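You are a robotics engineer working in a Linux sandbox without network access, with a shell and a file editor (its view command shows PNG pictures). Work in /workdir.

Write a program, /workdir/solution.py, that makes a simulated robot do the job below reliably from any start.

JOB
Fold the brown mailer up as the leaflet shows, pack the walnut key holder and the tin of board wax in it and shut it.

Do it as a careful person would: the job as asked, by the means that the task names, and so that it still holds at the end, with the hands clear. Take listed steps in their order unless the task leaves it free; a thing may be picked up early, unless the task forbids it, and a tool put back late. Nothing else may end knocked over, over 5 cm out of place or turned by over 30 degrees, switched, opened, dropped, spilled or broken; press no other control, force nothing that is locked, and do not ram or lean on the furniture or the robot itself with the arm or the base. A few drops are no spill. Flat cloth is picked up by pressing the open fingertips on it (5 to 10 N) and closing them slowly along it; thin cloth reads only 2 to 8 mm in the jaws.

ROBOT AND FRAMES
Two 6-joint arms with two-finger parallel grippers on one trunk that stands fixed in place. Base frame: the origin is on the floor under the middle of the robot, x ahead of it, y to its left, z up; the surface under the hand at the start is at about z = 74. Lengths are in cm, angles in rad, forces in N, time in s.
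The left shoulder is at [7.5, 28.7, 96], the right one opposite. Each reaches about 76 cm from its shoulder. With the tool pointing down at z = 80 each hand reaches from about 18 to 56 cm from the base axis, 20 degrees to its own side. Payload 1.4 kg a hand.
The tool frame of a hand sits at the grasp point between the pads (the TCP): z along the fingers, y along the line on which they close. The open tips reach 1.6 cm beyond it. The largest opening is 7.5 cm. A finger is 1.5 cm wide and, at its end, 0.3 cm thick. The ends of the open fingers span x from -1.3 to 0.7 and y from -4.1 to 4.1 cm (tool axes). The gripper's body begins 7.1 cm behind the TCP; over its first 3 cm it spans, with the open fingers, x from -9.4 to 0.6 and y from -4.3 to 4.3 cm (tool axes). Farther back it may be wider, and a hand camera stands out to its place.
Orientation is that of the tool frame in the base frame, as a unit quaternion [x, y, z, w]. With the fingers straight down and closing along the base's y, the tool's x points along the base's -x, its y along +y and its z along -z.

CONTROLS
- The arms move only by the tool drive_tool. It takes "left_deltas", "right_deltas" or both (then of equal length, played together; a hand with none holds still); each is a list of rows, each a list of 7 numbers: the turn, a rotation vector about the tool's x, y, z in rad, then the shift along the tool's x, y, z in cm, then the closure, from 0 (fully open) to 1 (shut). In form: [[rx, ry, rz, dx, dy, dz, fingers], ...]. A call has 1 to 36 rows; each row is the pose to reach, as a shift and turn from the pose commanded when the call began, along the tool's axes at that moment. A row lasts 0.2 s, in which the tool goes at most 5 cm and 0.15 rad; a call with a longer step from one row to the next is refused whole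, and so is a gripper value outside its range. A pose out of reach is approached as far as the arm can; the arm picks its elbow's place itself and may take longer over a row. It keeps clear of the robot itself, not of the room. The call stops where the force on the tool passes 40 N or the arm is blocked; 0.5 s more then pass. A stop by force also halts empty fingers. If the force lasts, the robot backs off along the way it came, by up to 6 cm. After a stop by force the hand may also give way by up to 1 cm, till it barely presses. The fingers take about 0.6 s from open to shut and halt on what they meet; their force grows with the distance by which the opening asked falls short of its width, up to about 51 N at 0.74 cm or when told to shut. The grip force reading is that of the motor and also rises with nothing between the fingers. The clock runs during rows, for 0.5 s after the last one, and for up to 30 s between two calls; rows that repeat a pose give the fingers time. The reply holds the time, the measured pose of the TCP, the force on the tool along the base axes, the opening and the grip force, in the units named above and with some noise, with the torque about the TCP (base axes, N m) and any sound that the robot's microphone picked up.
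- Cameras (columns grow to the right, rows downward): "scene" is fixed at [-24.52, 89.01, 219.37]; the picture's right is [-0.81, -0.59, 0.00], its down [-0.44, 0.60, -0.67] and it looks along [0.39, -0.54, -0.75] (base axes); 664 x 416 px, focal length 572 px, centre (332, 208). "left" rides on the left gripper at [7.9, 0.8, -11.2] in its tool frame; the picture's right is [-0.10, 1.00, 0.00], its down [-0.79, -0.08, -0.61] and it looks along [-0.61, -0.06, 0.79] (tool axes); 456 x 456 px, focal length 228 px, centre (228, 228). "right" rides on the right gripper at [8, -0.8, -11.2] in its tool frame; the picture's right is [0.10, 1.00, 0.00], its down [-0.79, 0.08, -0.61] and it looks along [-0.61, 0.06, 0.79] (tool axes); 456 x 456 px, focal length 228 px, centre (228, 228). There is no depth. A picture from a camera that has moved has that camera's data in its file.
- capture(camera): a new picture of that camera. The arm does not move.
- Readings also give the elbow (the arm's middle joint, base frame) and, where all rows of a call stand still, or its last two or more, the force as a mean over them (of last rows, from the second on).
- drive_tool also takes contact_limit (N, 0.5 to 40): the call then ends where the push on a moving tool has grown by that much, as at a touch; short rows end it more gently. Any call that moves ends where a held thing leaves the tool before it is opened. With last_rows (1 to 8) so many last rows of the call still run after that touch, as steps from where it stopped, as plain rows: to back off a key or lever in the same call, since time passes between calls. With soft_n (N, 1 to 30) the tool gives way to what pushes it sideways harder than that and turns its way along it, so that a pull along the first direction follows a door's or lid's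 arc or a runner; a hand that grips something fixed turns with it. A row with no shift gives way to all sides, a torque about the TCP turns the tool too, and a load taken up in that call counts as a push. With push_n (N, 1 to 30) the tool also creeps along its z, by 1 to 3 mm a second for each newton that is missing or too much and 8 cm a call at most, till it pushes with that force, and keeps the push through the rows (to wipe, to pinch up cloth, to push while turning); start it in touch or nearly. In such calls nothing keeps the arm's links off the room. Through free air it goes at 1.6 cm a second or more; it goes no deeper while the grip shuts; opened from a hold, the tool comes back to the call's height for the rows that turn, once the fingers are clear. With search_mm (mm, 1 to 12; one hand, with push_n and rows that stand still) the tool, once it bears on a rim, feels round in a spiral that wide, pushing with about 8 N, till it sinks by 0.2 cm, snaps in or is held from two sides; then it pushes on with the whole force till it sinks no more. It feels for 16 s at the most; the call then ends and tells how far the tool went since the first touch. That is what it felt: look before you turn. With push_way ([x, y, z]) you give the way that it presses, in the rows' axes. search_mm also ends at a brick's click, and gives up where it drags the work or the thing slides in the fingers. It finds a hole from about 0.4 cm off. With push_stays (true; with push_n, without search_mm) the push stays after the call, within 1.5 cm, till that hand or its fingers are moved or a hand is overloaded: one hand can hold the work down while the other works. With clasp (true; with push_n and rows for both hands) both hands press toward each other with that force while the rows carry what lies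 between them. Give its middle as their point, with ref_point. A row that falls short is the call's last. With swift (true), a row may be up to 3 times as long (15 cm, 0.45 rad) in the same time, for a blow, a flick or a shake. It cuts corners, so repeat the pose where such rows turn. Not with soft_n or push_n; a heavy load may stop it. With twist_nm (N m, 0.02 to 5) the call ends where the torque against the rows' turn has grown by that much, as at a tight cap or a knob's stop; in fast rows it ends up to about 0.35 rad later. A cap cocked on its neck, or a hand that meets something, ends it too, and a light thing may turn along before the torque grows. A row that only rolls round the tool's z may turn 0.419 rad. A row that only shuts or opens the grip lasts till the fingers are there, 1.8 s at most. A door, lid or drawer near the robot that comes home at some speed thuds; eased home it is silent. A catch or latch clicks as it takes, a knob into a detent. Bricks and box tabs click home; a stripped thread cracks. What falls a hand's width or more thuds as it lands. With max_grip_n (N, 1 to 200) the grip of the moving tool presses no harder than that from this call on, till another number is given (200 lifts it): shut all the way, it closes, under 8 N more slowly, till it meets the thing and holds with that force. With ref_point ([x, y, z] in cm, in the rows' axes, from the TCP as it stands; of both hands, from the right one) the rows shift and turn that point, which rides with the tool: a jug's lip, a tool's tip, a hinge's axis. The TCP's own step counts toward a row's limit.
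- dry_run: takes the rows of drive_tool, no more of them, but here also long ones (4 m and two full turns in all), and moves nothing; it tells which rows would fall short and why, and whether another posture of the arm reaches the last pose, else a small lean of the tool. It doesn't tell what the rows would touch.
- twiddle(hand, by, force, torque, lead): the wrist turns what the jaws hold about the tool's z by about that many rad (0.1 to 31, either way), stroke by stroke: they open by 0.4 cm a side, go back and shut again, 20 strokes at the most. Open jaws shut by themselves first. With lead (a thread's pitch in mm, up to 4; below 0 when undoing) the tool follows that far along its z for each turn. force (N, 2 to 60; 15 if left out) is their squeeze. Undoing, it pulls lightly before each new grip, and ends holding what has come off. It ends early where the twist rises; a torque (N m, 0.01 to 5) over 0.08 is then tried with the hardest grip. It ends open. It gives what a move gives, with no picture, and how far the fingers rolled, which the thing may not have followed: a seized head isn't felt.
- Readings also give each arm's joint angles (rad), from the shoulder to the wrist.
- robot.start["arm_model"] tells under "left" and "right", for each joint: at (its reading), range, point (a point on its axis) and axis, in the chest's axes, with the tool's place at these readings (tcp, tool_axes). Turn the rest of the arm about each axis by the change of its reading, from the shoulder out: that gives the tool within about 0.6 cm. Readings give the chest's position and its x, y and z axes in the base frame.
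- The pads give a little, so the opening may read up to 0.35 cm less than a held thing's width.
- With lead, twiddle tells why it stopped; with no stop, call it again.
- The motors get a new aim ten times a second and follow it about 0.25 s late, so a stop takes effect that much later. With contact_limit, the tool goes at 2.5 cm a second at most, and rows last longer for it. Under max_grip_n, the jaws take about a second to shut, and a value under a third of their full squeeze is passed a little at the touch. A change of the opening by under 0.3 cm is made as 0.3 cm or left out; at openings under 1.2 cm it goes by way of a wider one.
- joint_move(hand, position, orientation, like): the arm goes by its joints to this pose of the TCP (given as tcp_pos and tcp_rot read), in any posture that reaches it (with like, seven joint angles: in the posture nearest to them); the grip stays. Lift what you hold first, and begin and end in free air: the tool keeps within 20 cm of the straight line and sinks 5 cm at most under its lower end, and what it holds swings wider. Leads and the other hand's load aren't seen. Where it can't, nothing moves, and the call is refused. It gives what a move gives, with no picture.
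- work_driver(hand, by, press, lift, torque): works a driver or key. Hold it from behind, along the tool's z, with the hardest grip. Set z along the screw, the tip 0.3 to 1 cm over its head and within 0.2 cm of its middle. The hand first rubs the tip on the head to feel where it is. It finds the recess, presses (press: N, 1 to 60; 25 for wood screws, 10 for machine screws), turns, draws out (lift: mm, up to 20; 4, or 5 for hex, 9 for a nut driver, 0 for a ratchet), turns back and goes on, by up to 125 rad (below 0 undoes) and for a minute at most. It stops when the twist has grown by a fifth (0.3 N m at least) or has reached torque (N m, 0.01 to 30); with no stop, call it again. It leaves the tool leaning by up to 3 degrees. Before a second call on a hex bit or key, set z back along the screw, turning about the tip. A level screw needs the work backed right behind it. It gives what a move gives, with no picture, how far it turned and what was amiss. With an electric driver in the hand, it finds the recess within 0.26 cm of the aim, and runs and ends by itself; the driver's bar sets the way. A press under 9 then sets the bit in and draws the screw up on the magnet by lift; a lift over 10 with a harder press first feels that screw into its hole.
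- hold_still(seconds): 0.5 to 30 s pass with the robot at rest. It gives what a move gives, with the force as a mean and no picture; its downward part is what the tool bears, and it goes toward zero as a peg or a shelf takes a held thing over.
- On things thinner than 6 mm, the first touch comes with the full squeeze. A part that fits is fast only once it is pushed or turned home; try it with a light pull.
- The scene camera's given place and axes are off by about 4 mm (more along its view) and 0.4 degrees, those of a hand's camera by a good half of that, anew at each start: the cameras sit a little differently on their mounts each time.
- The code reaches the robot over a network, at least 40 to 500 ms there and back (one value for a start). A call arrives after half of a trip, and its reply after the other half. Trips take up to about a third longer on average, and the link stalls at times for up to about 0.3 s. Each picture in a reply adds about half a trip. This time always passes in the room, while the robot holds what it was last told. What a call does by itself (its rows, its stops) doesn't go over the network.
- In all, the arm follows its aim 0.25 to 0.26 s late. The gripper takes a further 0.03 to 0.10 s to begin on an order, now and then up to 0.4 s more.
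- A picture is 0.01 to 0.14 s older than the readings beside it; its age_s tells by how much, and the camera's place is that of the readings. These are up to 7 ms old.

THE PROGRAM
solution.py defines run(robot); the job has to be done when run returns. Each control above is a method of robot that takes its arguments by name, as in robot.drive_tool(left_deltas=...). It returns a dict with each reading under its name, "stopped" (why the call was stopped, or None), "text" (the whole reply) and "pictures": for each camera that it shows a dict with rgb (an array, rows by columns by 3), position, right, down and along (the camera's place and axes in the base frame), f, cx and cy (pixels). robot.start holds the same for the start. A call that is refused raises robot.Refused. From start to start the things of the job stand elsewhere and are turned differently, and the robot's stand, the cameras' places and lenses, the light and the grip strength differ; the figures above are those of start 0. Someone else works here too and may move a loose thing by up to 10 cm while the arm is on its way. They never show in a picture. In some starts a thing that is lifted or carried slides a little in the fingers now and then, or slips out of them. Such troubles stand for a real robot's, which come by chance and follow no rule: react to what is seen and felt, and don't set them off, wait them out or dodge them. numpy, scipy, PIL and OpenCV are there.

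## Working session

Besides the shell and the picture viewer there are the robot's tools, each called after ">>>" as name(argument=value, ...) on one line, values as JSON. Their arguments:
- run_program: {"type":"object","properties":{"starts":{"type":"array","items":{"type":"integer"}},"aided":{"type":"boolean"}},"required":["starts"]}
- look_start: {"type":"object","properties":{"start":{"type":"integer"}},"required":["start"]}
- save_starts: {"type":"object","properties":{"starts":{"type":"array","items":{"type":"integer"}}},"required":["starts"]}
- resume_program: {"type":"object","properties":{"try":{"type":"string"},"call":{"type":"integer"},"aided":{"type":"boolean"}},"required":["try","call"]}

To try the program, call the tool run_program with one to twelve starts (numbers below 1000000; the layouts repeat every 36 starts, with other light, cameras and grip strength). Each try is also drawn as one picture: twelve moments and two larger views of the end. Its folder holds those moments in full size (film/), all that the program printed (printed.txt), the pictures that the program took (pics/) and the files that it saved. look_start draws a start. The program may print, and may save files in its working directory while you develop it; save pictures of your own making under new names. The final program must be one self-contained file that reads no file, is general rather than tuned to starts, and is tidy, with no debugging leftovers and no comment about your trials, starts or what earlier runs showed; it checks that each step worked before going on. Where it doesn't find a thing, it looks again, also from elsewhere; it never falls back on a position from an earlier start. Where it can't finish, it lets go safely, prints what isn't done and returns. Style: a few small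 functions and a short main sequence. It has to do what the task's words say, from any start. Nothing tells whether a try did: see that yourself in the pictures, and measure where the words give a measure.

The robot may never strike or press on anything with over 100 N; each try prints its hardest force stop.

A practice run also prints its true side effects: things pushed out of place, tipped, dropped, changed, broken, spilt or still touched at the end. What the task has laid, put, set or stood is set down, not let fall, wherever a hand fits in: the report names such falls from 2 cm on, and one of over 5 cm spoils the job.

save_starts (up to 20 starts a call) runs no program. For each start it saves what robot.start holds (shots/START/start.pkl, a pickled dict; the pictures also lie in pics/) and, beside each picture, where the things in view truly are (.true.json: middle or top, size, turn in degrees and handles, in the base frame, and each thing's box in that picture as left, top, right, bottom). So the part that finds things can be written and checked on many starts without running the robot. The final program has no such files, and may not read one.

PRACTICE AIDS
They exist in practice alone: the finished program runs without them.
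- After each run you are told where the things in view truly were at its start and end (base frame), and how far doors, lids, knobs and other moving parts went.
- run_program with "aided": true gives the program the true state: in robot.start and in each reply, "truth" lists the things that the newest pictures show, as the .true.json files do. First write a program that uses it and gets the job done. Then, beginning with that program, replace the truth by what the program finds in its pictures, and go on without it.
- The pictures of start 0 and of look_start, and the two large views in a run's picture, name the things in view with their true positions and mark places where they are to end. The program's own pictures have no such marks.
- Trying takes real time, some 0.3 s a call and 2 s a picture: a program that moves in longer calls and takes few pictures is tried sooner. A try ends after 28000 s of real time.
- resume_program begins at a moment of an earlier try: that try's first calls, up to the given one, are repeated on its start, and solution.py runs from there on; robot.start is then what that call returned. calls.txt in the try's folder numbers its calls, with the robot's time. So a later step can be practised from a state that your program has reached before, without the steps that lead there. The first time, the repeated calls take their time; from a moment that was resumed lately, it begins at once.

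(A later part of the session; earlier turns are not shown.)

```bash
cd /workdir && cat src/e_cell.py src/f_moves.py
```

```text
STATE = {'mailer': slice(0, 22), 'left': slice(22, 40), 'right': slice(40, 58), 'scene': slice(58, 64)}
ARM_DOUBT = [0.012, 0.012, 0.012, 0.025, 0.025, 0.06] + [0.25] * 3 + [0.003] * 3 + [0.7, 0.4, 0.2, 0.002, 0.006, 0.002]
PICTURE_DOUBT = vec(0.06, 0.06, 0.06, 0.003, 0.003, 0.003)


class Cell:
    """The robot, and what its pictures have told of the mailer and of its own errors."""

    def __init__(self, robot):
        self.robot = robot
        self.hands = {name: Hand(robot.start, name) for name in ('left', 'right')}
        self.left, self.right = self.hands.values()
        self.scene_errors, self.mailer, self.table = np.zeros(6), Mailer(0, 0, 0), None
        self.wares = dict(zip(self.hands.values(), wares()))
        self.bench = vec(42, 8)  # where the mailer is worked on
        self.clicked = False
        self.fast = []  # the creases that the locked side walls hold square
        self.keeps = 0.68  # the share of a hard bend that the creases keep
        self.doubt = np.diag(np.r_[np.full(22, 1e-4), ARM_DOUBT, ARM_DOUBT, [0.5] * 3, [0.007] * 3] ** 2)

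    def other(self, hand):
        return self.left if hand is self.right else self.right

    def benched(self, yaw, ahead=0.0, y=None):
        """The mailer laid at the working place, or farther ahead, or at another y."""
        return self.mailer.laid(self.bench[0] + ahead, self.bench[1] if y is None else y, yaw)

    def move(self, steps, speed=3.0, **options):
        """Take each hand of the dict through its steps, all at the same time."""
        plans = {hand: hand.plan(way, speed) for hand, way in steps.items()}
        plans = {hand: rows + rows[-1:] * 2 for hand, rows in plans.items()}
        while plans:
            count = min(max(map(len, plans.values())), 36)
            deltas = {hand.name + '_deltas': hand.deltas((rows + rows[-1:] * count)[:count]) for hand, rows in plans.items()}
            reply = self.robot.drive_tool(**deltas, **options)
            for hand in self.hands.values():
                hand.read(reply)
            self.clicked |= 'click' in str(reply.get('heard'))
            let_slip = re.search(r'row (\d+) \((\w+) hand\): the held thing left', reply['stopped'] or '')
            fell_short = re.search(r'\w+ hand out of reach.*?row (\d+).*', reply['text'])
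            if let_slip and not self.hands[let_slip[2]].hold:
                plans = {hand: hand.resumed(plans.get(hand, [])[int(let_slip[1]):]) for hand in self.hands.values()}
            elif reply['stopped']:
                for hand in self.hands.values():
                    hand.halted(hand.joints)
                raise Stuck(reply['stopped'])
            elif fell_short:
                for hand, rows in plans.items():
                    hand.halted(rows[:int(fell_short[1])][-1][0])
                raise Stuck(fell_short[0])
            else:
                plans = {hand: rows[count:] for hand, rows in plans.items() if rows[count:]}

    def anchor(self, hand):
        """Send a free hand's aim anew, in absolute terms."""
        place, tool = hand.sent
        reply = self.robot.joint_move(hand=hand.name, position=place.tolist(), orientation=Rotation.from_matrix(tool).as_quat().tolist(),
                                      like=np.insert(hand.sent_joints, 2, 0).tolist())
        hand.read(reply)
        hand.adrift = False

    def settle(self, hand, rounds=2, near=0.08):
        """Make up for what friction and weight leave between a free hand and its aim."""
        for _ in range(rounds):
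            miss = hand.aim - hand.actual(hand.joints)
            if np.linalg.norm(hand.jacobian(hand.aim, hand.point)[:3] @ miss) < near:
                break
            hand.trim = hand.trim + miss
            self.move({hand: [{}]})

    def unsure(self, place=0.0, yaw=0.0, lift=0.0, creases={}, hung={}):
        """Admit that the mailer may have moved, its creases have bent, or its floor has swung about them (cm, degrees)."""
        spread = np.zeros(len(self.doubt))
        spread[:6] = place, place, lift, lift / 8, lift / 8, np.radians(yaw)
        for name, degrees in creases.items():
            spread[5 + NAMES.index(name)] = np.radians(degrees)
        self.doubt += np.diag(spread ** 2)
        for name, degrees in hung.items():
            (point, axis), way = self.mailer.hinge(name), np.zeros(len(self.doubt))
            way[:6], way[5 + NAMES.index(name)] = np.r_[np.cross(axis, point - self.mailer.place), -axis], 1
            self.doubt += np.outer(way, way) * np.radians(degrees) ** 2

    def fasten(self, *creases):
        for name in creases:
            self.mailer, index = self.mailer.bent(name, 90), 5 + NAMES.index(name)
            self.doubt[index] = self.doubt[:, index] = 1e-8 * (np.arange(len(self.doubt)) == index)
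        self.fast += creases

    def picture(self, camera):
        """A new view, with a function that gives its camera's true pose by what is known of the errors."""
        view = View(self.robot.capture(camera=camera)['pictures'][camera])
        eye, facing = view.eye, view.axes
        if camera == 'scene':
            view.locate = lambda: (eye + self.scene_errors[:3], rot(self.scene_errors[3:]) @ facing, np.eye(6))
        else:
            hand = self.hands[camera]
            tool = facing @ hand.mount[1].T
            joints = hand.solve(eye - tool @ hand.mount[0], tool, hand.joints)[0]
            view.locate = lambda: hand.camera(joints)
        view.camera, (view.eye, view.axes, _) = camera, view.locate()
        return view

    def correct(self, step):
        self.mailer.shift(step[STATE['mailer']])
        self.scene_errors += step[STATE['scene']]
        for name, hand in self.hands.items():
            hand.errors = hand.errors + step[STATE[name]]

    def fit(self, views, rounds=(30, 20, 12, 8, 5, 3, 2, 2)):
        """Correct the mailer and the cameras, within their doubts, till its outline lies on the views' edges."""
        size = len(self.doubt)
        doubt = np.diag(np.r_[np.zeros(size), np.tile(PICTURE_DOUBT ** 2, len(views))])
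        doubt[:size, :size] = self.doubt
        prior, moved = np.linalg.inv(doubt), np.zeros(len(doubt))
        for limit in rounds:
            slopes, offsets = [np.zeros((0, len(doubt)))], [[]]
            for view, own in zip(views, np.arange(size, len(doubt)).reshape(-1, 6)):
                eye, facing, by_errors = view.locate()
                view.eye, view.axes = eye + moved[own[:3]], rot(moved[own[3:]]) @ facing
                points, pixels, normals, panels, behind = self.mailer.edges(view)
                if len(points):
                    rows = np.zeros((len(points), len(doubt)))
                    rows[:, STATE['mailer']], rows[:, own] = self.mailer.slopes(view, points, normals, panels)
                    rows[:, STATE[view.camera]] = rows[:, own] @ by_errors
                    spread = np.clip(1.5 * np.sqrt(np.sum(rows @ doubt * rows, 1)), 2, limit)
                    offset, found = best_offsets(edge_scores(view, pixels, normals, behind, 2 * limit), spread)
                    slopes.append(rows[found])
                    offsets.append(offset[found])
            slopes, offsets, step = np.vstack(slopes), np.concatenate(offsets), np.zeros(len(doubt))
            for scale in np.geomspace(limit, max(limit / 6, 0.6), 6):
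                weighted = slopes.T * (0.15 / scale ** 2 / (1 + ((offsets - slopes @ step) / scale) ** 2) ** 2)
                step = np.linalg.solve(weighted @ slopes + prior, weighted @ offsets - prior @ moved)
            self.correct(step)
            moved += step
        self.doubt = np.linalg.inv(weighted @ slopes + prior)[:size, :size]
        return np.sum(np.abs(offsets - slopes @ step) < 1.2)

    def find_fingertips(self, view):
        """Learn how a hand's camera sits on its mount from where it shows the open fingertips."""
        hand = self.hands[view.camera]
        for side in (1, -1):
            sight = vec(0.52, side * (hand.width / 2 + 0.23), 1.57) - hand.mount[0] - hand.errors[6:9]
            facing = rot(hand.errors[9:12]) @ hand.mount[1]
            x, y, depth = sight @ facing
            guess = view.centre + view.focal * vec(x, y) / depth
            seen = fingertip_pixel(view, guess)
            grad, slope = view.focal / depth * vec((1, 0, -x / depth), (0, 1, -y / depth)) @ facing.T, np.zeros((2, len(self.doubt)))
            slope[:, STATE[hand.name]][:, 6:12] = np.hstack([-grad, grad @ skew(sight)])
            sureness = np.linalg.inv(slope @ self.doubt @ slope.T + 0.6 * np.eye(2))
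            if seen is not None and (seen - guess) @ sureness @ (seen - guess) < 12:
                gain = self.doubt @ slope.T @ sureness
                self.correct(gain @ (seen - guess))
                self.doubt -= gain @ slope @ self.doubt

    def scan(self, views, span, expected, creases, hung):
        """Set each very doubtful crease to the angle that the views bear out best; the largest change."""
        before = self.mailer.angles
        for change, doubts in ((Mailer.hung, hung), (Mailer.bent, creases)):
            for name in [name for name in doubts if doubts[name] > 6]:
                angles = np.r_[self.mailer[name], expected[name] + np.arange(-2.5 * doubts[name], 2.5 * doubts[name] + 1, 3)]
                guesses = [change(self.mailer, name, angle) for angle in angles]
                self.mailer = guesses[np.argmax([sum(guess.support(view, span) for view in views) for guess in guesses] - 1.5 * ((angles - expected[name]) / doubts[name]) ** 2)]
        return np.abs(self.mailer.angles - before).max()

    def match(self, views, place, yaw, lift, creases, hung):
        """Fit the mailer to the views; how well it then agrees with them."""
        expected, doubt = self.mailer.moved(), self.doubt
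        creases = {name: degrees for name, degrees in creases.items() if name not in self.fast}
        for again in range(3):
            if self.scan(views, 2 if again else 5, expected, creases, hung) < 4 and again:
                break
            self.doubt = doubt.copy()
            self.unsure(place, yaw, lift, *({name: min(degrees, 6) for name, degrees in doubts.items()} for doubts in (creases, hung)))
            self.fit(views)
        agreed, denied = self.verdict = sum(map(self.mailer.agreement, views))
        return agreed / (agreed + denied + 8)

    def belief(self):
        return self.mailer.moved(), self.doubt.copy(), self.scene_errors.copy(), self.left.errors, self.right.errors

    def believe(self, belief):
        self.mailer, self.doubt, self.scene_errors, self.left.errors, self.right.errors = copy.deepcopy(belief)

    def best_match(self, views, guesses, *doubts):
        """Fit the mailer from one guess after the other, till it agrees well with the views."""
        expected, tried = self.belief(), []
        for guess in guesses:
            self.believe(expected)
            self.mailer = guess(self.mailer)
            tried.append((self.match(views, *doubts), self.belief()))
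            if tried[-1][0] > 0.72:
                return
        share, best = max(tried, key=lambda one: one[0])
        self.believe(best if share > 0.5 else expected)
        if share <= 0.5:
            raise Stuck('the mailer is not to be seen where it should be')

    def search(self, views):
        """Find the mailer anywhere on the table, however it is turned."""
        guesses = [lambda mailer, some=some: mailer.laid(42, 6, 0).sought(some, 26, 180, 2).sought(some, 2, 6, 1) for some in [views] + [[view] for view in views]]
        self.best_match(views, guesses, 2.5, 5, 0.05, {}, {})

    def look(self, place=0.5, yaw=1.5, lift=0.05, creases={}, hung={}):
        """Find the mailer in new pictures: near where it should be, else farther off, with the scene camera too."""
        views, expected = [self.picture(camera) for camera in self.hands], self.belief()
        if self.match(views, place, yaw, lift, creases, hung) <= 0.72:
            views.append(self.picture('scene'))
            self.believe(expected)
            guesses = [lambda mailer, far=far: mailer.sought(views, *far, 1) for far in ((0, 0), (4, 18), (12, 45))]
            self.best_match(views, guesses, 1, 3, max(lift, 0.3), {**dict.fromkeys(NAMES[1:], 3), **creases}, hung)
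        if np.linalg.norm(self.mailer.place - expected[0].place) > 2.5 + 2 * place and not any(hand.hold for hand in self.hands.values()):
            raise Stuck('the mailer has moved')
        return views
FOLD_GIVES = 17  # degrees that a crease bends without keeping any of it
FOLD_SPRING = 0.0175  # N cm per degree, for each cm of a crease


def rest_angle(cell, bent):
    return cell.keeps * (bent - FOLD_GIVES)


def bend_for(cell, rest):
    return FOLD_GIVES + rest / cell.keeps


def sweep(first, last, step=10):
    return first + (last - first) * shares(abs(last - first) / step)


def face_grip(panel, side, u, v, heading, camera):
    """A hold on a panel by its faces, given as for the right side of the flat mailer.

    The fingertips lie at u, v and point along the heading; the camera stands at +90 or -90 degrees to it."""
    mirror = vec(side, 1, 1)
    return panel, vec(u, v, 0) * mirror, axes(bearing(heading) * mirror, bearing(heading + camera) * mirror)


def hold_pose(mailer, hold):
    spin, shift = mailer.frame(hold[0])
    return dict(at=spin @ hold[1] + shift, tool=spin @ hold[2], point=TIP)


def backed(pose, distance):
    return dict(pose, at=pose['at'] - distance * pose['tool'][:, 2])


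def swing(hand, pose, gap):
    """A step by the joints to a pose."""
    joints = hand.posture(pose['at'], pose['tool'], pose.get('point', TIP))
    if joints is None:
        raise Stuck(f'the {hand.name} hand does not reach {np.round(pose["at"], 1)}')
    return dict(joints=joints, point=pose.get('point', TIP), gap=gap)


def lookout(hand, target, azimuth=105, elevation=38, distance=42):
    """A step to a pose at the hand's own side from which its camera sees the target clear of the fingers."""
    azimuth *= -hand.side
    tool = axes(-bearing(azimuth, elevation + 15), bearing(azimuth))
    return swing(hand, dict(at=target + distance * bearing(azimuth, elevation), tool=tool, point=hand.mount[0]), 7.5)


def stand_by(cell, *hands):
    cell.move({hand: [lookout(hand, cell.mailer.at(0, 0, 3))] for hand in hands})


def shut(cell, hand, panel, **doubts):
    """Close the fingers on a panel and note how they hold it."""
    cell.move({hand: [dict(gap=0, point=TIP, rows=4)]}, max_grip_n=200)
    if hand.width < 0.12:
        raise Stuck(f'the {hand.name} hand missed the {panel}')
    cell.look(**{'creases': {panel: 5}, **doubts})
    note_hold(cell, hand, panel)


def note_hold(cell, hand, panel):
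    (spin, shift), (at, tool) = cell.mailer.frame(panel), hand.pose(TIP)
    spot, facing = spin.T @ (at - shift) * (1, 1, 0) + WALL / 2 * (panel[0] == 'outer') * UP, spin.T @ tool * vec(1, 1, 0)[:, None]
    hand.hold = panel, spot, axes(facing[:, 2], facing[:, 0])


def fork(cell, hand, hold, gap=3.5, run_up=5.0):
    """Bring the open fingers round a panel."""
    pose = hold_pose(cell.mailer, hold)
    cell.move({hand: [swing(hand, dict(pose, at=backed(pose, run_up + 1)['at'] + 3 * UP), gap), backed(pose, run_up)]}, max_grip_n=200)
    cell.look(creases={hold[0]: 2})
    cell.move({hand: [hold_pose(cell.mailer, hold)]}, 1.5)
    cell.settle(hand, 1, 0.2)


def take(cell, hand, hold):
    fork(cell, hand, hold)
    shut(cell, hand, hold[0])


def carry(cell, states, press=0.0, spot=None):
    """Move what the hands hold as it moves through these states, pressing down at the fingers or at a spot of the floor."""

    def step(hand, state):
        pose = hold_pose(state, hand.hold)
        at = state.at(*spot, 0) if spot else pose['at']
        return dict(pose, at=at, point=TIP + (at - pose['at']) @ pose['tool'], push=-press * UP)

    cell.move({hand: [step(hand, state) for state in states] for hand in cell.hands.values() if hand.hold}, 2.0)
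    cell.mailer = states[-1].moved()


def let_go(cell, hand, gap=3.5, back=7.0):
    at, tool = hand.pose(TIP)
    hand.hold = None
    cell.move({hand: [dict(at=at, tool=tool, point=TIP, rows=2), dict(gap=gap, rows=3), dict(at=at - back * tool[:, 2])]}, 2.0)
    hand.trim = np.zeros(6)


def between(first, last):
    """States of the mailer that lead from one to another."""
    spin, bend = rotvec(last.axes @ first.axes.T), last.angles - first.angles
    states = []
    for k in shares(max(np.linalg.norm(spin) / 0.15, np.abs(bend).max() / 10)):
        states.append(first.moved((last.place - first.place) * k, rot(spin * k)))
        states[-1].angles = first.angles + bend * k
    return states


def set_down(cell, goal):
    """Carry the mailer, just off the table, to a place on it."""
    lifted = cell.mailer.moved(1.5 * UP)
    carry(cell, [lifted] + between(lifted, goal.moved(1.5 * UP)) + [goal])


def slanted(mailer, side, azimuth, lean, roll=0):
    """A tool that leans from the vertical toward the azimuth (as for the right side), its camera on that side too."""
    mirror = vec(side, 1, 1)
    return mailer.axes @ axes(-bearing(azimuth, 90 - lean) * mirror, bearing(azimuth, -lean) * mirror) @ turn(UP, side * roll)


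def behind_panel(cell, state, panel, spot, tool, length, rest):
    """The step that sets the shut fingertips on a panel's outer face and bears its crease's spring."""
    normal, (point, axis) = state.frame(panel)[0][:, 2], state.hinge(panel)
    touch = state.on(panel, *spot, 0)
    force = length * FOLD_SPRING * max(state[panel] - max(rest, rest_angle(cell, state[panel])), 0) / np.linalg.norm(np.cross(axis, touch - point))
    return dict(at=touch - normal * (CARD / 2 + np.abs(normal @ tool) @ (0.6, 0.3, 0)), tool=tool, point=TIP, push=force * normal)


def approach(cell, hand, pose, gap, distance=8, aside=0):
    """Swing to a place back from a pose, and go in along the fingers."""
    far = backed(pose, distance)
    cell.move({hand: [swing(hand, dict(far, at=far['at'] + cell.mailer.way(2 * hand.side, -aside, 1)), gap), far, backed(pose, 2)]}, max_grip_n=200)


def press_home(cell, hand, step, way, most=22):
    """Press harder till the fingertips have come as far along the way as the step asks."""
    for _ in range(3):
        miss = step['at'] - hand.pose()[0]
        if miss @ way < 0.25 or np.linalg.norm(hand.push) > most:
            break
        cell.move({hand: [dict(push=hand.push + 3.5 * miss * min(1, 2 / np.linalg.norm(miss)), rows=2)]})


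def push_over(cell, hand, panel, length, way, goal, limit=165, others={}):
    """Bend a crease with the shut fingertips, so far that it comes to rest near the goal.

    The way gives, for some angles of the crease, the spot to push on and the tool's slant, as for the right side."""
    most = min(bend_for(cell, goal), limit)
    for _ in range(4):
        start, rest = cell.mailer, cell.mailer[panel]

        def step(angle):
            u, v, *slant = [np.interp(angle, list(way), part) for part in zip(*way.values())]
            return behind_panel(cell, start.bent(panel, angle), panel, (hand.side * u, v), slanted(start, hand.side, *slant), length, rest)

        if rest > goal - 7:
            return
        sprung = max(rest, rest_angle(cell, most))
        approach(cell, hand, step(rest - 26), 0, aside=8 * (PANELS[panel][1][1] >= 0 and PANELS[panel][0] != 'front'))
        there, back = [step(a) for a in sweep(rest - 36, most)], [step(a) for a in sweep(most, sprung - 15, 20)]
        cell.move({hand: there}, 1.5)
        press_home(cell, hand, there[-1], start.bent(panel, most).frame(panel)[0][:, 2])
        cell.move({hand: back + [backed(back[-1], 7)]}, 1.5)
        cell.mailer = start.bent(panel, (rest + 2 * sprung) / 3)
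        cell.look(0.3, 1.5, creases={PANELS[panel][0]: 7, panel: max((sprung - rest) / 3, 7), **others})
        cell.note('rest')
        most = min(most + np.clip((goal - cell.mailer[panel]) / cell.keeps, 0, 15), limit + 12)
    if cell.mailer[panel] < goal - 12:
        raise Stuck(f'the {panel} does not stay bent')
```

```bash
cd /workdir && cat src/h_pack.py src/i_lid.py src/j_job.py dev/dbg.py; cat exp/m1.py
```

```text
def upright(azimuth, lean):
    """A tool that points down, with its camera toward the azimuth and leaning that way."""
    return axes(-bearing(azimuth, 90 - lean), bearing(azimuth))


def overview(hand, x, y):
    """A step to a pose from which the hand's camera sees the table ahead of x, and y out to its own side."""
    return swing(hand, dict(at=vec(x, -hand.side * y, TABLE + 21), tool=upright(180 + 20 * hand.side, 14)), 7.5)


def find(cell, hand, item):
    for x, y in ((28, 32), (38, 44), (28, 52), (24, 22), (42, 24), (28, 40)):
        cell.move({hand: [overview(hand, x, y)]}, max_grip_n=200)
        if item.spotted(cell.picture(hand.name)) or item.spotted(cell.picture('scene')):
            return
    raise Stuck(f'the {item} is not to be seen')


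def grasp_pose(hand, item):
    """The first grasp across an item that the hand reaches clear of the trunk, and how far it leans."""
    azimuths = range(180, 320, 15) if item.round else (item.yaw, item.yaw + 180)
    for slack in (0.04, 0.25):
        for lean, azimuth in product(item.leans, azimuths):
            pose = dict(at=item.place + 0.6 * UP, tool=upright(azimuth, lean), point=(0, 0, 1.3))
            if all(hand.fits(pose['at'] + height * UP, pose['tool'], slack + height / 60) for height in (0, 5, 10)):
                return pose, lean
    raise Stuck(f'the {item} is out of reach')


def pick(cell, hand, item):
    """Look at an item from just above, grip it and lift it a little. The tool's point then lies under it."""
    if item.place is None:
        find(cell, hand, item)
    for _ in range(4):
        hover = grasp_pose(hand, item)[0]
        cell.move({hand: [swing(hand, dict(hover, at=hover['at'] + 10 * UP), 7.5), dict(at=hover['at'] + 6 * UP)]}, max_grip_n=200)
        cell.settle(hand, 1, 0.2)
        if not item.spotted(cell.picture(hand.name)):
            find(cell, hand, item)
            continue
        pose, lean = grasp_pose(hand, item)
        cell.told('seen', item)
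        if np.linalg.norm(pose['at'] - hover['at']) < 3 and np.linalg.norm(rotvec(pose['tool'] @ hover['tool'].T)) < 0.4:
            cell.move({hand: [dict(pose, at=pose['at'] + 2.5 * UP)]}, 1.5)
            cell.settle(hand, 1, 0.15)
            cell.move({hand: [pose]}, 0.7)
            cell.move({hand: [dict(gap=0, rows=6)]}, max_grip_n=25)
            at, tool = hand.pose()
            item.origin = item.place
            convey(cell, hand, item, [dict(point=hand.point - tool.T @ UP * (at[2] - TABLE), at=vec(*at[:2], TABLE + 2))], 1.5)
            return lean
    raise Stuck(f'the {item} is not found again')


def convey(cell, hand, item, steps, speed=3.0):
    """Move with an item in the fingers, and check that it is still there."""
    cell.move({hand: steps}, speed)
    hand.load = item if abs(hand.width - item.width) < 0.6 else None
    if not hand.load:
        item.place = None
        raise Stuck(f'the {item} is not in the {hand.name} hand')


def put(cell, hand, rest, shove=0.0):
    """Lower the hand's load till it stands, slide it on by the shove, and let go."""
    item = hand.load
    convey(cell, hand, item, [dict(at=rest), dict(push=-2 * UP, rows=2), dict(at=rest + shove, rows=3)], 1)
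    (at, tool), hand.load, item.place = hand.aimed(), None, rest + shove
    cell.move({hand: [dict(gap=item.width + 1.2, rows=4), dict(at=at - 11 * tool[:, 2])]}, 1.5, max_grip_n=200)
    hand.trim = np.zeros(6)


def in_the_way(cell, item):
    """Whether an item lies where the blank sweeps as it is slid and folded."""
    goal = cell.bench + (6, 2)
    middles = vec(goal, (cell.bench[0], MIDDLE), (goal + cell.mailer.at(0, 5, 0)[:2]) / 2)
    return item.origin is None and np.linalg.norm(item.place[:2] - middles, axis=1).min() < 28 + item.size[0] / 2


def park(cell, hand):
    """Move the hand's item out to its side."""
    item = cell.wares[hand]
    if item.place is None:
        return find(cell, hand, item)
    lean = pick(cell, hand, item)
    x, y = max(35 + (lean - item.leans[0]) / 3, cell.table.edge + 8), MIDDLE - 40 if item.round else cell.bench[1] + 40
    spot = cell.table.nearest_free((max(x, 34), MIDDLE - 30 * hand.side) if locked(cell, hand) else (x, y), 2 + item.size[0] / 2)
    convey(cell, hand, item, [dict(at=spot + 2.5 * UP, tool=upright(180 + 40 * item.round, lean))])
    cell.settle(hand, 1, 0.2)
    put(cell, hand, spot)
    item.yaw = 0


def pack(cell, hand):
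    """Set the key holder along the back wall, or the tin before it, clear of where the tuck and the wings come down."""
    item = cell.wares[hand]
    bring(cell, hand, cell.benched(-90, y=MIDDLE))
    if item.place is not None and grasp_pose(hand, item)[1] != item.leans[0]:
        park(cell, hand)
    lean, mailer = pick(cell, hand, item), cell.mailer
    v, shove = (-2.5, 0.9) if item.round else (3.0, 0)
    tool = upright(mailer.yaw - 90, lean) if item.round else turn(mailer.way(1, 0, 0), 17) @ upright(mailer.yaw + 180, lean)
    convey(cell, hand, item, [dict(at=mailer.at(22 * hand.side, -4, 3.5), tool=upright(180 + 30 * hand.side, lean))])
    cell.look()
    convey(cell, hand, item, [dict(at=cell.mailer.at(20 * hand.side, -5, 9.5)), dict(at=cell.mailer.at(10 * hand.side, -6, 9.5), tool=tool), dict(at=cell.mailer.at(0, -3, 9.5))])
    cell.look()
    rest = cell.mailer.at(0, v, CARD / 2 + abs(tool[2, 1]) * item.width / 2)
    convey(cell, hand, item, [dict(at=rest + cell.mailer.way(0, -v / 6, 6.5))], 1.5)
    cell.settle(hand, 1, 0.15)
    put(cell, hand, rest, cell.mailer.way(0, shove, 0))
    item.packed = True
def fold_wing(cell, hand):
    """Push a wing round with one finger while the other goes behind the lid, and squeeze the two together."""
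    holder = cell.other(hand)
    bring(cell, holder, cell.benched(-90 - 20 * hand.side, y=2), 1.5)
    take(cell, holder, face_grip('lid', holder.side, 4.5, 21.8, -130, 90))
    carry(cell, [cell.mailer], 4)
    cell.look(1, 3, 0.2, {'lid': 4})
    cell.note('clamped', holder)
    side, wing, start = hand.side, ('wing', hand.side), cell.mailer

    def step(angle):
        azimuth, state = np.interp(angle, (90, 180), (38, 0)), start.bent(wing, angle)
        touch, gap = state.on(wing, 12.7 * side, 19.2, -CARD / 2), np.interp(angle, (30, 90, 180), (3, 6, 0.6))
        if angle >= 90:
            gap = 8.3 * np.cos(np.radians(angle / 2))
        across = state.way(*bearing(azimuth - 90) * (side, 1, 1))
        return dict(at=touch - across * gap / 2, tool=slanted(state, side, azimuth, 50), point=TIP, gap=gap, rows=2)

    approach(cell, hand, step(-30), 3, 6)
    cell.move({hand: [step(a) for a in sweep(-30, 175)] + [dict(gap=0, rows=3)]}, 1.5)
    caught = 1.5 * CARD < hand.width < 4 * CARD
    cell.move({hand: [step(a) for a in sweep(175, 90, 20)] + [dict(gap=7.5, rows=2), backed(dict(step(90), gap=7.5), 9)]}, 1.5)
    if not caught:
        raise Stuck(f'the {hand.name} hand missed the wing')
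    cell.mailer = start.bent(wing, rest_angle(cell, 178))
    stand_by(cell, hand)
    let_go(cell, holder, back=10)


def fold_tuck(cell, hand, most=112):
    """Grip the tuck and bend it, with the lid leaning back so that the hand needn't go low."""
    hold_front(cell, cell.right, 140)
    bear_down(cell, cell.benched(-85, y=MIDDLE))
    take(cell, hand, face_grip('tuck', hand.side, 1.5, 26, -130, 90))
    start, rest = cell.mailer, rest_angle(cell, most)
    bent = start.bent('tuck', most).bent('lid', -17)
    carry(cell, between(start, bent))
    cell.see('bent', hand)
    carry(cell, between(bent, start.bent('tuck', rest).bent('lid', 0)))
    let_go(cell, hand)
    stand_by(cell, hand)
    bear_down(cell, cell.benched(-102, y=9))


def round_tuck(state, side, panel, pitch, gap=7.5):
    """The step that sets one finger on the tuck or on the lid, the other lying a gap away across their crease."""
    across, out = state.way(0, np.cos(np.radians(pitch)), np.sin(np.radians(pitch))), state.way(side, 0, 0)
    tool = axes(side * np.cross(across, out) - 0.6 * out, out)
    at, finger = (state.on('tuck', -side, 26.9, -0.3), -1) if panel == 'tuck' else (state.on('lid', -side, 21.2, -CARD / 2), 1)
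    return dict(at=at, tool=tool, point=TIP + vec(0.5, finger * np.sign(across @ tool[:, 1]) * gap / 2, 0), gap=gap, rows=2)


def lower_lid(cell, hand):
    """Press down on the tuck till the lid is half shut, with the wings going in."""
    start = cell.mailer.bent('tuck', min(cell.mailer['tuck'], rest_angle(cell, 120)))
    states = [start.bent('tuck', start['tuck'] - 15)] + [start.bent('tuck', start['tuck'] + 10).bent('lid', a) for a in sweep(start['lid'] - 8, 48)]
    steps = [round_tuck(state, hand.side, 'tuck', np.interp(state['lid'], (0, 50), (8, 0))) for state in states]
    cell.move({hand: [swing(hand, backed(steps[0], 4), 7.5)] + steps}, 1.5, max_grip_n=200)
    cell.mailer = states[-1]
    cell.look(1, 3, creases={'lid': 8, 'tuck': 8})


def stop_behind(cell, hand):
    """Set the shut fingers against the back wall, so that the box can't slide away."""
    pose = dict(at=cell.mailer.at(2.5 * hand.side, 6.7, 3.5), tool=slanted(cell.mailer, hand.side, 8, 42, 80), point=TIP)
    approach(cell, hand, dict(pose, at=pose['at'] + cell.mailer.way(0, 1.5, 0)), 0, 10)
    cell.move({hand: [pose]}, 1)


def tuck_in(cell, hand):
    """Bend the tuck with one fingertip till it points behind the front wall, and draw it down there."""
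    stop, rest = cell.other(hand), cell.mailer['tuck'] - 10

    def bend(lid, tuck):
        states, force = between(cell.mailer, cell.mailer.bent('lid', lid).bent('tuck', tuck)), lambda state: (state['tuck'] - rest) / 18
        cell.move({hand: [dict(round_tuck(state, hand.side, 'tuck', (state['tuck'] - 60) / 3), push=force(state) * state.frame('tuck')[0][:, 2]) for state in states],
                   stop: [dict(push=cell.mailer.way(0, -0.6 * force(states[-1]), 0), rows=2 * len(states))]}, 1.5)
        cell.mailer = states[-1]
        cell.see('bend', hand)

    bend(48, 85)
    for lid in (50, 54):
        bend(lid, 114)
        cell.look(1, 4, creases={'lid': 7, 'tuck': 10})
        cell.note('bent', hand)
    bend(70, 112)


def shut_lid(cell, hand):
    stop = cell.other(hand)
    if cell.mailer['lid'] < 25:
        bring(cell, stop, cell.benched(-102, y=9), 2.5)
    lower_lid(cell, hand)
    cell.note('lowered', hand)
    stop_behind(cell, stop)
    tuck_in(cell, hand)
    start, behind = cell.mailer, stop.aimed()[0] + cell.mailer.way(0, 2, 0)
    cell.move({hand: [dict(gap=4.8, point=round_tuck(start, hand.side, 'tuck', 17, 4.8)['point'], push=hand.push, rows=4),
                      dict(round_tuck(start.bent('lid', 76), hand.side, 'lid', 24, 4.8), push=-2 * UP, rows=6)],
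               stop: [dict(push=stop.push, rows=4), dict(rows=6), dict(at=behind), dict(at=behind + start.way(10 * stop.side, 0, 7))]}, 1.5)
    stand_by(cell, stop)
    cell.mailer = start.bent('lid', 76).bent('tuck', 100)
    cell.look(1, 3, creases={'lid': 5})
    cell.note('held', hand)
    cell.move({hand: [dict(round_tuck(cell.mailer.bent('lid', a), hand.side, 'lid', 22, 5.2), push=-2 * UP) for a in sweep(76, 90, 5)]}, 1.5)
    cell.move({hand: [dict(push=-force * UP, rows=4) for force in (5, 10)]})
    cell.move({hand: [dict(rows=3), dict(at=hand.aimed()[0] + 1.5 * UP, rows=5), dict(at=hand.aimed()[0] + 8 * UP)]})
    stand_by(cell, hand)
    cell.mailer = cell.mailer.bent('lid', 74)
    cell.look(1, 3, creases={'lid': 14})
    if cell.mailer['lid'] < 68:
        cell.mailer = cell.mailer.bent('tuck', 50)
        raise Stuck('the tuck has not gone in')


def press_lid(cell, hand):
    """Press a nearly shut lid home."""
    pose = dict(at=cell.mailer.at(0, -3.5, 6.45), tool=slanted(cell.mailer, hand.side, 0, 30), point=TIP)
    approach(cell, hand, dict(pose, at=pose['at'] + 3 * UP), 0, 5)
    cell.move({hand: [dict(pose, push=-force * UP, rows=5) for force in (2, 8, 14)]}, 0.7)
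    cell.move({hand: [dict(rows=3), dict(at=pose['at'] + 8 * UP)]})
def survey(cell):
    """Find the blank, learn the arms' errors from several views of it, and choose a working place with room."""
    cell.move({hand: [overview(hand, 28, 28)] for hand in cell.hands.values()})
    views = [cell.picture(camera) for camera in (*cell.hands, 'scene')]
    for view in views[:2]:
        cell.find_fingertips(view)
    cell.search(views)
    cell.note('found')
    middle = np.clip(cell.mailer.at(0, 3, 0)[1], -4, 12)
    for x, y, z, yaw, lean in ((36, 20, 94, 0, 20), (35, 14, 86, 50, 25), (39, 16, 88, -45, 30), (30, 18, 84, 0, 10)):
        cell.move({hand: [dict(at=vec(x, middle - hand.side * y, z), tool=turn((0, -1, 0), lean) @ turn((hand.side, 0, 0), 0.6 * lean) @ upright(180 + hand.side * yaw, 0))]
                   for hand in cell.hands.values()})
        views += cell.look(0.1, 0.3, 0.02)
        for view in views[-2:]:
            if view.camera != 'scene':
                cell.find_fingertips(view)
    for view in views:
        view.eye, view.axes, _ = view.locate()
    cell.table = TableMap(views, cell.mailer)
    x = max(40, cell.table.edge + 10.5)
    cell.bench = vec(x, next((y for y in range(8, 18, 2) if cell.table.room_at(x + 7, y - 8) > 21), 18))
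    for item in cell.wares.values():
        any(map(item.spotted, views))


def withdraw(cell, doubts):
    """Set down and let go of whatever is held, draw both hands back and see how the mailer lies."""
    for hand in cell.hands.values():
        with suppress(Stuck):
            if hand.load:
                put(cell, hand, hand.load.origin)
            elif hand.hold:
                carry(cell, between(cell.mailer, cell.mailer.laid()))
    for hand in cell.hands.values():
        at = hand.pose(TIP)[0]
        with suppress(Stuck):
            if hand.hold or at[2] < TABLE + 10 or np.linalg.norm(at - cell.mailer.at(0, 3, 12)) < 15:
                let_go(cell, hand, hand.width + 3 if hand.hold else hand.gap)
    stand_by(cell, *cell.hands.values())
    for hand in cell.hands.values():
        if hand.adrift:
            cell.anchor(hand)
    cell.mailer = cell.mailer.laid()
    wings = {('wing', side): 9 for side in (1, -1) if cell.mailer['lid'] < 25}
    cell.look(1.5, 5, 0.1, {'back': 3, 'lid': 3, **wings, **doubts})


def steps_left(cell):
    """The steps that the mailer still calls for, in their order: the function, its hand and the creases that it bends."""
    mailer, loose = cell.mailer, [hand for hand in cell.hands.values() if not locked(cell, hand)]
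    if max(mailer[ear, side] for ear, side in product(('front ear', 'back ear'), (1, -1))) < 45:
        if mailer['front'] < 8:
            yield from ((park, hand, []) for hand, item in cell.wares.items() if item.place is None or in_the_way(cell, item))
        if mailer['front'] < 55:
            yield fold_front, cell.left, ['front']
        if mailer['back'] < 62:
            yield fold_back, cell.left, ['back', ('back ear', -1), 'front']
        if mailer['front'] < 84:
            yield stand_front, cell.right, ['front']
    for hand in loose:
        ears = [('back ear', hand.side), ('front ear', hand.side)]
        if min(mailer[ear] for ear in ears) < 66:
            yield turn_ears_in, hand, ears
    yield from ((fold_side, hand, [('outer', hand.side), ('top', hand.side), ('inner', hand.side), 'back']) for hand in loose)
    yield from ((pack, hand, []) for hand, item in cell.wares.items() if not item.packed)
    if mailer['lid'] < 25:
        yield from ((fold_wing, hand, [('wing', hand.side), 'lid']) for hand in (cell.right, cell.left) if mailer['wing', hand.side] < 70)
        if mailer['tuck'] < 35:
            yield fold_tuck, cell.left, ['tuck', 'lid']
    if mailer['lid'] < 68:
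        yield shut_lid, cell.left, ['lid']
    if mailer['lid'] < 87:
        yield press_lid, cell.left, ['lid']


def attempt(cell, step, hand, creases):
    """Try a step. Whatever comes of it, end with the hands clear and the mailer seen."""
    doubt = 7
    try:
        step(cell, hand)
    except (Stuck, cell.robot.Refused) as trouble:
        doubt = 30
        cell.told(trouble)
    for _ in range(3):
        with suppress(Stuck, cell.robot.Refused):
            return withdraw(cell, dict.fromkeys(creases, doubt))
        doubt = 30
    raise Stuck('the mailer is lost from sight')


def work(cell):
    tries = Counter()
    while step := next(steps_left(cell), None):
        tries[step[:2]] += 1
        if tries[step[:2]] > 4:
            raise Stuck(f'{step[0].__name__.replace("_", " ")} fails')
        attempt(cell, *step)
import pickle,builtins
NOTES=[]
def print(*a):
    line=' '.join(map(str,a)); NOTES.append(line)
    if 'DRY' in globals() or 'LOUD' in globals(): builtins.print(line)
    elif 'TROUBLE' in line or 'DONE' in line: builtins.print(line[:170])
np.set_printoptions(precision=2, suppress=True, linewidth=200)
DOWN=axes([0,0,-1],[-1,0,0])
class Log:
    def __init__(s,robot): s.r=robot; s.start=robot.start; s.Refused=robot.Refused; s.L=[('start',{},robot.start)]; s.T={}; s.n=0; s.take(robot.start)
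    def take(s,r):
        for t in r.get('truth',[]): s.T[t['name']]=t
    def __getattr__(s,n):
        def f(**k):
            r=getattr(s.r,n)(**k); s.n+=1; r['n']=s.n; s.L.append((n,k,r))
            if n=='capture': s.take(r)
            else: [print('   SOUND',s.n,l[:150]) for l in r['text'].split('\n') if re.search('sound|hear|click|thud',l.lower())]
            return r
        return f
    def note(s,*a): s.L.append(('note',a,None))
    def save(s): open('notes.txt','w').write('\n'.join(NOTES)+'\n'); pickle.dump(s.L,open('log.pkl','wb')); pickle.dump(CK,open('ck.pkl','wb')); pickle.dump(FITS,open('fits.pkl','wb')); pickle.dump(LOOKS,open('looks.pkl','wb'))
def tname(n):
    if n=='floor': return 'brown mailer'
    if isinstance(n,str): return 'brown mailer '+dict(front='front wall',back='back wall',lid='lid',tuck='tuck flap')[n]
    return 'brown mailer '+('right ' if n[1]>0 else 'left ')+{'outer':'outer wall','top':'wall top','inner':'inner wall','wing':'lid wing'}.get(n[0],n[0])
def short(n): return n if isinstance(n,str) else ('R' if n[1]>0 else 'L')+''.join(w[0] for w in n[0].split())
def true_angles(T): return np.array([0]+[T.get(tname(n),{}).get('now',0) for n in NAMES[1:]])
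def true_mailer(T):
    t=T['brown mailer']; m=Mailer(*t['centre'][:2],t['yaw']); m.angles=true_angles(T); return m
def angs(a): return ' '.join(f'{short(n)}={x:.0f}' for n,x in zip(NAMES,a) if abs(x)>1)
def yaw_of(m): return np.degrees(np.arctan2(m.axes[1,0],m.axes[0,0]))
def note(c,tag,h=None):
    m=c.mailer; T=c.robot.T; t=T.get('brown mailer',dict(centre=[0,0,74],yaw=0,tilt=0)); ta=true_angles(T)
    s=f"[{c.robot.n}] {tag}: {(m.place-[0,0,74]).round(1)} {m.yaw:.0f} t{np.degrees(np.arccos(m.axes[2,2].clip(-1,1))):.0f} true {(np.array(t['centre'])-[0,0,74]).round(1)} {t['yaw']:.0f} t{t['tilt']} q{getattr(c,'verdict',vec(0,0)).astype(int)} "
    s+=' '.join(f'{short(n)}={x:.0f}/{y:.0f}' for n,x,y in zip(NAMES,m.angles,ta) if abs(x-y)>6 or abs(y)>15 and abs(y-90)>4 and n[0] not in('top','inner'))
    if h: s+=f" | tip {(m.axes.T@(h.pose(TIP)[0]-m.place)).round(1)} F {(m.axes.T@h.force()).round(0)} w {h.width}"
    print(s)
Cell.note=note
SEE=False
def see(c,tag,h,cams=None):
    if 'DRY' in globals() or not SEE: return
    for n in cams or [h.name]: c.picture(n)
    T=c.robot.T; a=true_angles(T); m=c.mailer.laid(); t=T['brown mailer']
    print(f"[{c.robot.n}] {tag}",' '.join(f'{short(n)}={y:.0f}' for n,y in zip(NAMES,a) if abs(y)>3 and (isinstance(n,str) or n[1]==h.side)),'w',h.width,'tip',(m.axes.T@(h.pose(TIP)[0]-m.place)).round(1),'F',(m.axes.T@h.force()).round(0),t['centre'],t['yaw'])
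Cell.see=see
def told(c,what,item=None):
    if item: print('  ',what,item,item.place[:2].round(1),round(item.yaw),[(t['centre'],t['yaw']) for n,t in c.robot.T.items() if item.name in n])
    else:
        import traceback; print(f'[{c.robot.n}] TROUBLE',str(what)[:150],[f'{f.name}:{f.lineno}' for f in traceback.extract_tb(what.__traceback__)][1:])
Cell.told=told
CK={}; FITS=[]; RESUME=None
def freeze(o): return {k:None if k=='load' else v for k,v in vars(o).items()}
def ck(c,name):
    d={k:v for k,v in vars(c).items() if k not in('robot','hands','left','right','mailer','wares','table')}
    CK[name]=(c.robot.n,pickle.dumps(dict(cell=d,mailer=c.mailer and freeze(c.mailer),left=freeze(c.left),right=freeze(c.right),T={n:{k:v for k,v in t.items() if k in('centre','yaw','tilt','now')} for n,t in c.robot.T.items()},
        wares=[{k:v for k,v in vars(it).items() if k!='coloured'} for it in c.wares.values()],table=c.table and (c.table.edge,c.table.room[::10,::10].clip(0,40).astype(np.uint8)))))
def thaw(cls,d): o=cls.__new__(cls); vars(o).update(d); return o
_fit=Cell.fit
def _logfit(c,views,*a,**k):
    before=copy.copy(c.mailer); r=_fit(c,views,*a,**k)
    FITS.append(dict(n=c.robot.n,before=freeze(before),after=freeze(c.mailer),views=[(v.n,v.camera,v.eye,v.axes) for v in views],T=dict(c.robot.T),r=r)); return r
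Cell.fit=_logfit
LOOKS=[]; _look=Cell.look
def _loglook(c,*a,**k):
    import sys; ck(c,'_'); LOOKS.append((*CK.pop('_'),a,k,sys._getframe(1).f_code.co_name,sys._getframe(2).f_code.co_name)); return _look(c,*a,**k)
Cell.look=_loglook
def revive(d,robot):
    d=pickle.loads(d); c=thaw(Cell,d['cell']); c.robot=robot; robot.T=d['T']; c.mailer=thaw(Mailer,d['mailer']); c.left,c.right=thaw(Hand,d['left']),thaw(Hand,d['right']); c.hands=dict(left=c.left,right=c.right)
    c.wares=dict(zip(c.hands.values(),wares())); [vars(it).update(v) for it,v in zip(c.wares.values(),d['wares'])]
    c.table=d['table'] and thaw(TableMap,dict(edge=d['table'][0],room=cv2.resize(d['table'][1].astype(np.float32),TOP_VIEW.shape[1::-1])))
    [vars(h).setdefault(k,0) for h in c.hands.values() for k in("adrift",)]; vars(c).setdefault('fast',[]); vars(c).setdefault('clicked',False)
    [c.fasten(*[(n,h.side) for n in('outer','top','inner','front ear','back ear')]) for h in c.hands.values() if vars(h).pop('clicks',0)]; return c
_pic=Cell.picture
def _logpic(c,cam): v=_pic(c,cam); v.n=c.robot.n; return v
Cell.picture=_logpic
_attempt=attempt; UNTIL=None
class Enough(Exception): pass
def attempt(c,step,hand,creases):
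    name=step.__name__+'_'+hand.name[0]
    if UNTIL and name.startswith(UNTIL): raise Enough
    _attempt(c,step,hand,creases); c.note('== '+name)
    while name in CK: name+='+'
    ck(c,name)
def run(robot):
    robot=Log(robot)
    try:
        if RESUME:
            import base64,zlib; name,robot.n,d=pickle.loads(zlib.decompress(base64.b85decode(RESUME))); c=revive(d,robot)
        else:
            c=Cell(robot); survey(c); c.note('== survey'); print('edge',round(c.table.edge,1),'bench',c.bench); [it.place is None or c.told('at',it) for it in c.wares.values()]; ck(c,'survey')
        work(c); print('DONE')
    except Enough: pass
    except Stuck as e:
        c.told(e)
        if 'DRY' not in globals(): [c.picture(n) for n in('left','right','scene')]; c.note('end')
    finally: robot.save()
LOUD=True
def peek(c,tag,h,cams=None):
    [c.picture(n) for n in(h.name,c.other(h).name,'scene')]; T=c.robot.T; g=lambda n:T[tname(n)]['now']; m=c.mailer.laid(); s=h.side; at,tool=h.pose(TIP); o,t,i=g(('outer',s)),g(('top',s)),g(('inner',s)); S=lambda a:np.sin(np.radians(a))
    b=T['brown mailer']; print(c.robot.n,tag,'o %.1f t %.1f i %.1f f %.1f b %.1f fe %.0f be %.0f w %.0f u %.2f'%(o,t,i,g('front'),g('back'),g(('front ear',s)),g(('back ear',s)),g(('wing',s)),9.82+6.3*S(90-o)-.67*S(t+o-90)+6.4*S(o+t+i-270)),'gap',h.width,'tip',(m.axes.T@(at-m.place)).round(1),'F',(m.axes.T@h.force()).round(0),b['centre'],b['yaw'],'CLICK'*c.clicked)
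Cell.see=peek
def roll_side(cell, hand):
    side, flat = hand.side, cell.mailer.laid()
    def step(angle):
        depth, height = np.interp(angle, (55, 90, 150), (3.7, 3.9, 4.8)), np.interp(angle, (55, 90, 150), (2.2, 2, 1.6))
        return dict(round_wall(rolled(flat, side, 90, angle), side, depth=depth, height=height), push=-np.interp(angle, (40, 90), (0, 4)) * UP, rows=2)
    on_top = round_wall(rolled(flat, side, 90, 170).bent(('inner', side), 40), side, depth=2.3, height=2.2)
    cell.move({hand: [step(a) for a in sweep(45, 95)]},1.5); cell.see('95',hand)
    cell.move({hand: [dict(on_top, push=-force * UP, rows=5) for force in (4, 14)]},1.5); cell.see('corner',hand)
    cell.move({hand: [step(a) for a in sweep(120, 150)]}, 1.5); cell.see('rolled', hand)
def work(cell):
    hand=cell.left
    carry(cell, between(cell.mailer, cell.mailer.bent('back', 80)), 5, (0, 5.9))
    stand_side(cell, hand)
    carry(cell, [cell.mailer.bent('back', 87)], 6, (0, 5.9))
    roll_side(cell, hand)
    squeeze_side(cell, hand)
```

```bash
cd /workdir && cat dev/nt.sh dev/rs.py | cut -c1-220; grep -n "raised\|squeezed\|TROUBLE\|== \|SOUND" runs/094_start2/notes.txt | cut -c1-250 | sed -n 5,18p; cat runs/095_start10/printed.txt | cut -c1-220 | head -30
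```

```text
#!/bin/bash
# nt.sh RUN lo hi : notes between calls
awk -F'[][]' -v lo=$2 -v hi=$3 '/^\[/{n=$2} n>=lo && n<=hi' $(ls -d /workdir/runs/$1* | head -1)/notes.txt | cut -c1-${4:-230}
# append a checkpoint to solution.py: rs.py RUN NAME
import sys,glob,pickle,zlib,base64
d=sorted(glob.glob(f'/workdir/runs/{sys.argv[1]}*'))[0]; n,s=pickle.load(open(d+'/ck.pkl','rb'))[sys.argv[2]]
open('/workdir/solution.py','a').write(f'\nRESUME={base64.b85encode(zlib.compress(pickle.dumps((sys.argv[2],n,s))))!r}\n'); print('resume',d.split('/')[-1],'call',n)
17:[120] == fold_back_l: [39.6  7.6  0.1] -87 t1 true [39.7  8.2  0.1] -87 t0 q[507  59] front=61/62 back=79/148
19:[135] == stand_front_r: [39.5  7.7  0.1] -87 t0 true [39.7  8.2  0.1] -87 t0 q[537  71] back=79/80 Rfe=-35/-36 Lfe=-36/-36
22:[163] == turn_ears_in_l: [40.2  8.   0.2] -90 t0 true [40.5  8.5  0.1] -90 t0 q[497  55] back=69/70 Rfe=-35/-36 Lfe=84/84 Lbe=73/77
25:[195] == turn_ears_in_r: [40.   8.   0.2] -90 t1 true [40.3  8.3  0.1] -90 t0 q[463  21] back=68/68 Rfe=83/83 Rbe=75/79 Lfe=84/84 Lbe=73/77
27:[217] raised: [40.3  8.1  0.3] -91 t0 true [40.5  8.6  0.3] -91 t1 q[411  52] Rfe=85/83 Lfe=84/83 Lbe=75/78 Lt=7/14 | tip [-20.4  -1.5   3.8] F [2. 1. 0.] w 0.0
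28:[229] squeezed: [41.4  7.4  0.1] -95 t0 true [41.4  7.8  0.1] -95 t0 q[357 117] Rfe=85/82 Lfe=84/84 Lbe=75/78 Lo=48/51 Lt=92/54 Li=89/62 | tip [-8.6 -6.1 10.4] F [ 0. -2.  6.] w 3.95
29:[229] TROUBLE the side wall has sprung back ['fold_side:1352', 'squeeze_side:1314']
30:[235] == fold_side_l: [41.4  7.3  0.1] -95 t0 true [41.6  7.8  0.1] -94 t0 q[383  79] Rfe=84/82 Rbe=88/80 Lfe=84/84 Lbe=76/81 Lo=49/50 Lt=41/54 Li=71/62 Lw=-3/42
31:[260] TROUBLE the mailer is not to be seen where it should be ['fold_side:1352', 'squeeze_side:1310', '_loglook:1751', 'look:818', 'best_match:804']
32:[272] == fold_side_l: [34.8  8.6  0.1] -107 t1 true [35.   8.9  0.1] -107 t0 q[417  86] front=82/82 back=74/92 Rfe=82/82 Rbe=86/69 Lfe=85/84 Lbe=82/89 Lo=45/46 Lt=43/14 Li=43/70 Lw=18/53
33:[311] squeezed: [41.8  7.7  0.2] -92 t0 true [42.   7.8  0.1] -92 t0 q[373 107] back=85/84 Rfe=84/81 Lo=64/46 Lt=90/22 Lw=20/66 | tip [-8.  -4.4 13.8] F [ 0. -2.  5.] w 3.95
34:[311] TROUBLE the side wall has sprung back ['fold_side:1352', 'squeeze_side:1314']
35:[317] == fold_side_l: [41.9  7.5  0. ] -92 t0 true [42.1  8.   0.1] -92 t0 q[451  42] back=78/84 Rfe=83/81 Rbe=88/79 Lo=54/56 Lt=43/20 Li=58/77 Lw=51/65
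36:[342] squeezed: [42.7  6.9  0.2] -95 t0 true [42.9  7.2  0.2] -95 t0 q[333  77] Rfe=83/81 Lo=66/68 Lt=90/20 Lw=51/85 | tip [-8.6 -5.5  9.5] F [ 0. -1.  4.] w 4.03
253 stood o 78.8 t 5.2 i 4.3 f 86.2 b 80.4 fe 87 be 87 w -1 u 11.30 gap 7.28 tip [-11.9  -1.    5.6] F [ 2.  1. -0.] [41.3, 7.6, 74.3] -83.0 
258 95 o 90.4 t 72.1 i 12.3 f 81.5 b 86.6 fe 94 be 87 w -8 u 2.76 gap 6.52 tip [-8.2 -0.3  4.6] F [ 3.  1. -8.] [41.4, 7.3, 74.1] -83.0 
262 corner o 87.9 t 89.0 i 43.0 f 83.6 b 86.6 fe 89 be 87 w -9 u 4.47 gap 4.2 tip [-7.9 -0.3  4. ] F [ -4.  -2. -12.] [41.4, 7.3, 74.1] -83.0 
267 rolled o 89.0 t 92.1 i 71.1 f 84.5 b 86.5 fe 89 be 87 w 1 u 7.30 gap 3.36 tip [-8.1 -1.2  1.8] F [ -0.   2. -10.] [41.6, 7.6, 74.1] -85.0 
272 shut o 90.0 t 69.1 i 111.0 f 84.6 b 86.5 fe 90 be 90 w 5 u 9.21 gap 0.86 tip [-8.9 -0.5  2.4] F [-0.  1. -4.] [42.3, 8.3, 74.1] -90.0 
   SOUND 273 heard: click, click
276 pressed o 89.7 t 80.4 i 99.9 f 86.8 b 86.4 fe 90 be 90 w 5 u 9.19 gap 1.01 tip [-9.  -1.   1.5] F [ -1.  -3. -13.] [42.1, 8.4, 74.1] -90.0 CLICK
[280] squeezed: [42.2  8.2  0.2] -91 t0 true [42.1  8.7  0.2] -90 t1 q[190   4] Rfe=74/74 Lt=90/81 Li=90/98 Lw=-5/5 | tip [-10.1  -5.2   8.9] F [ 1.  1. -1.] w 3.97
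DONE
```

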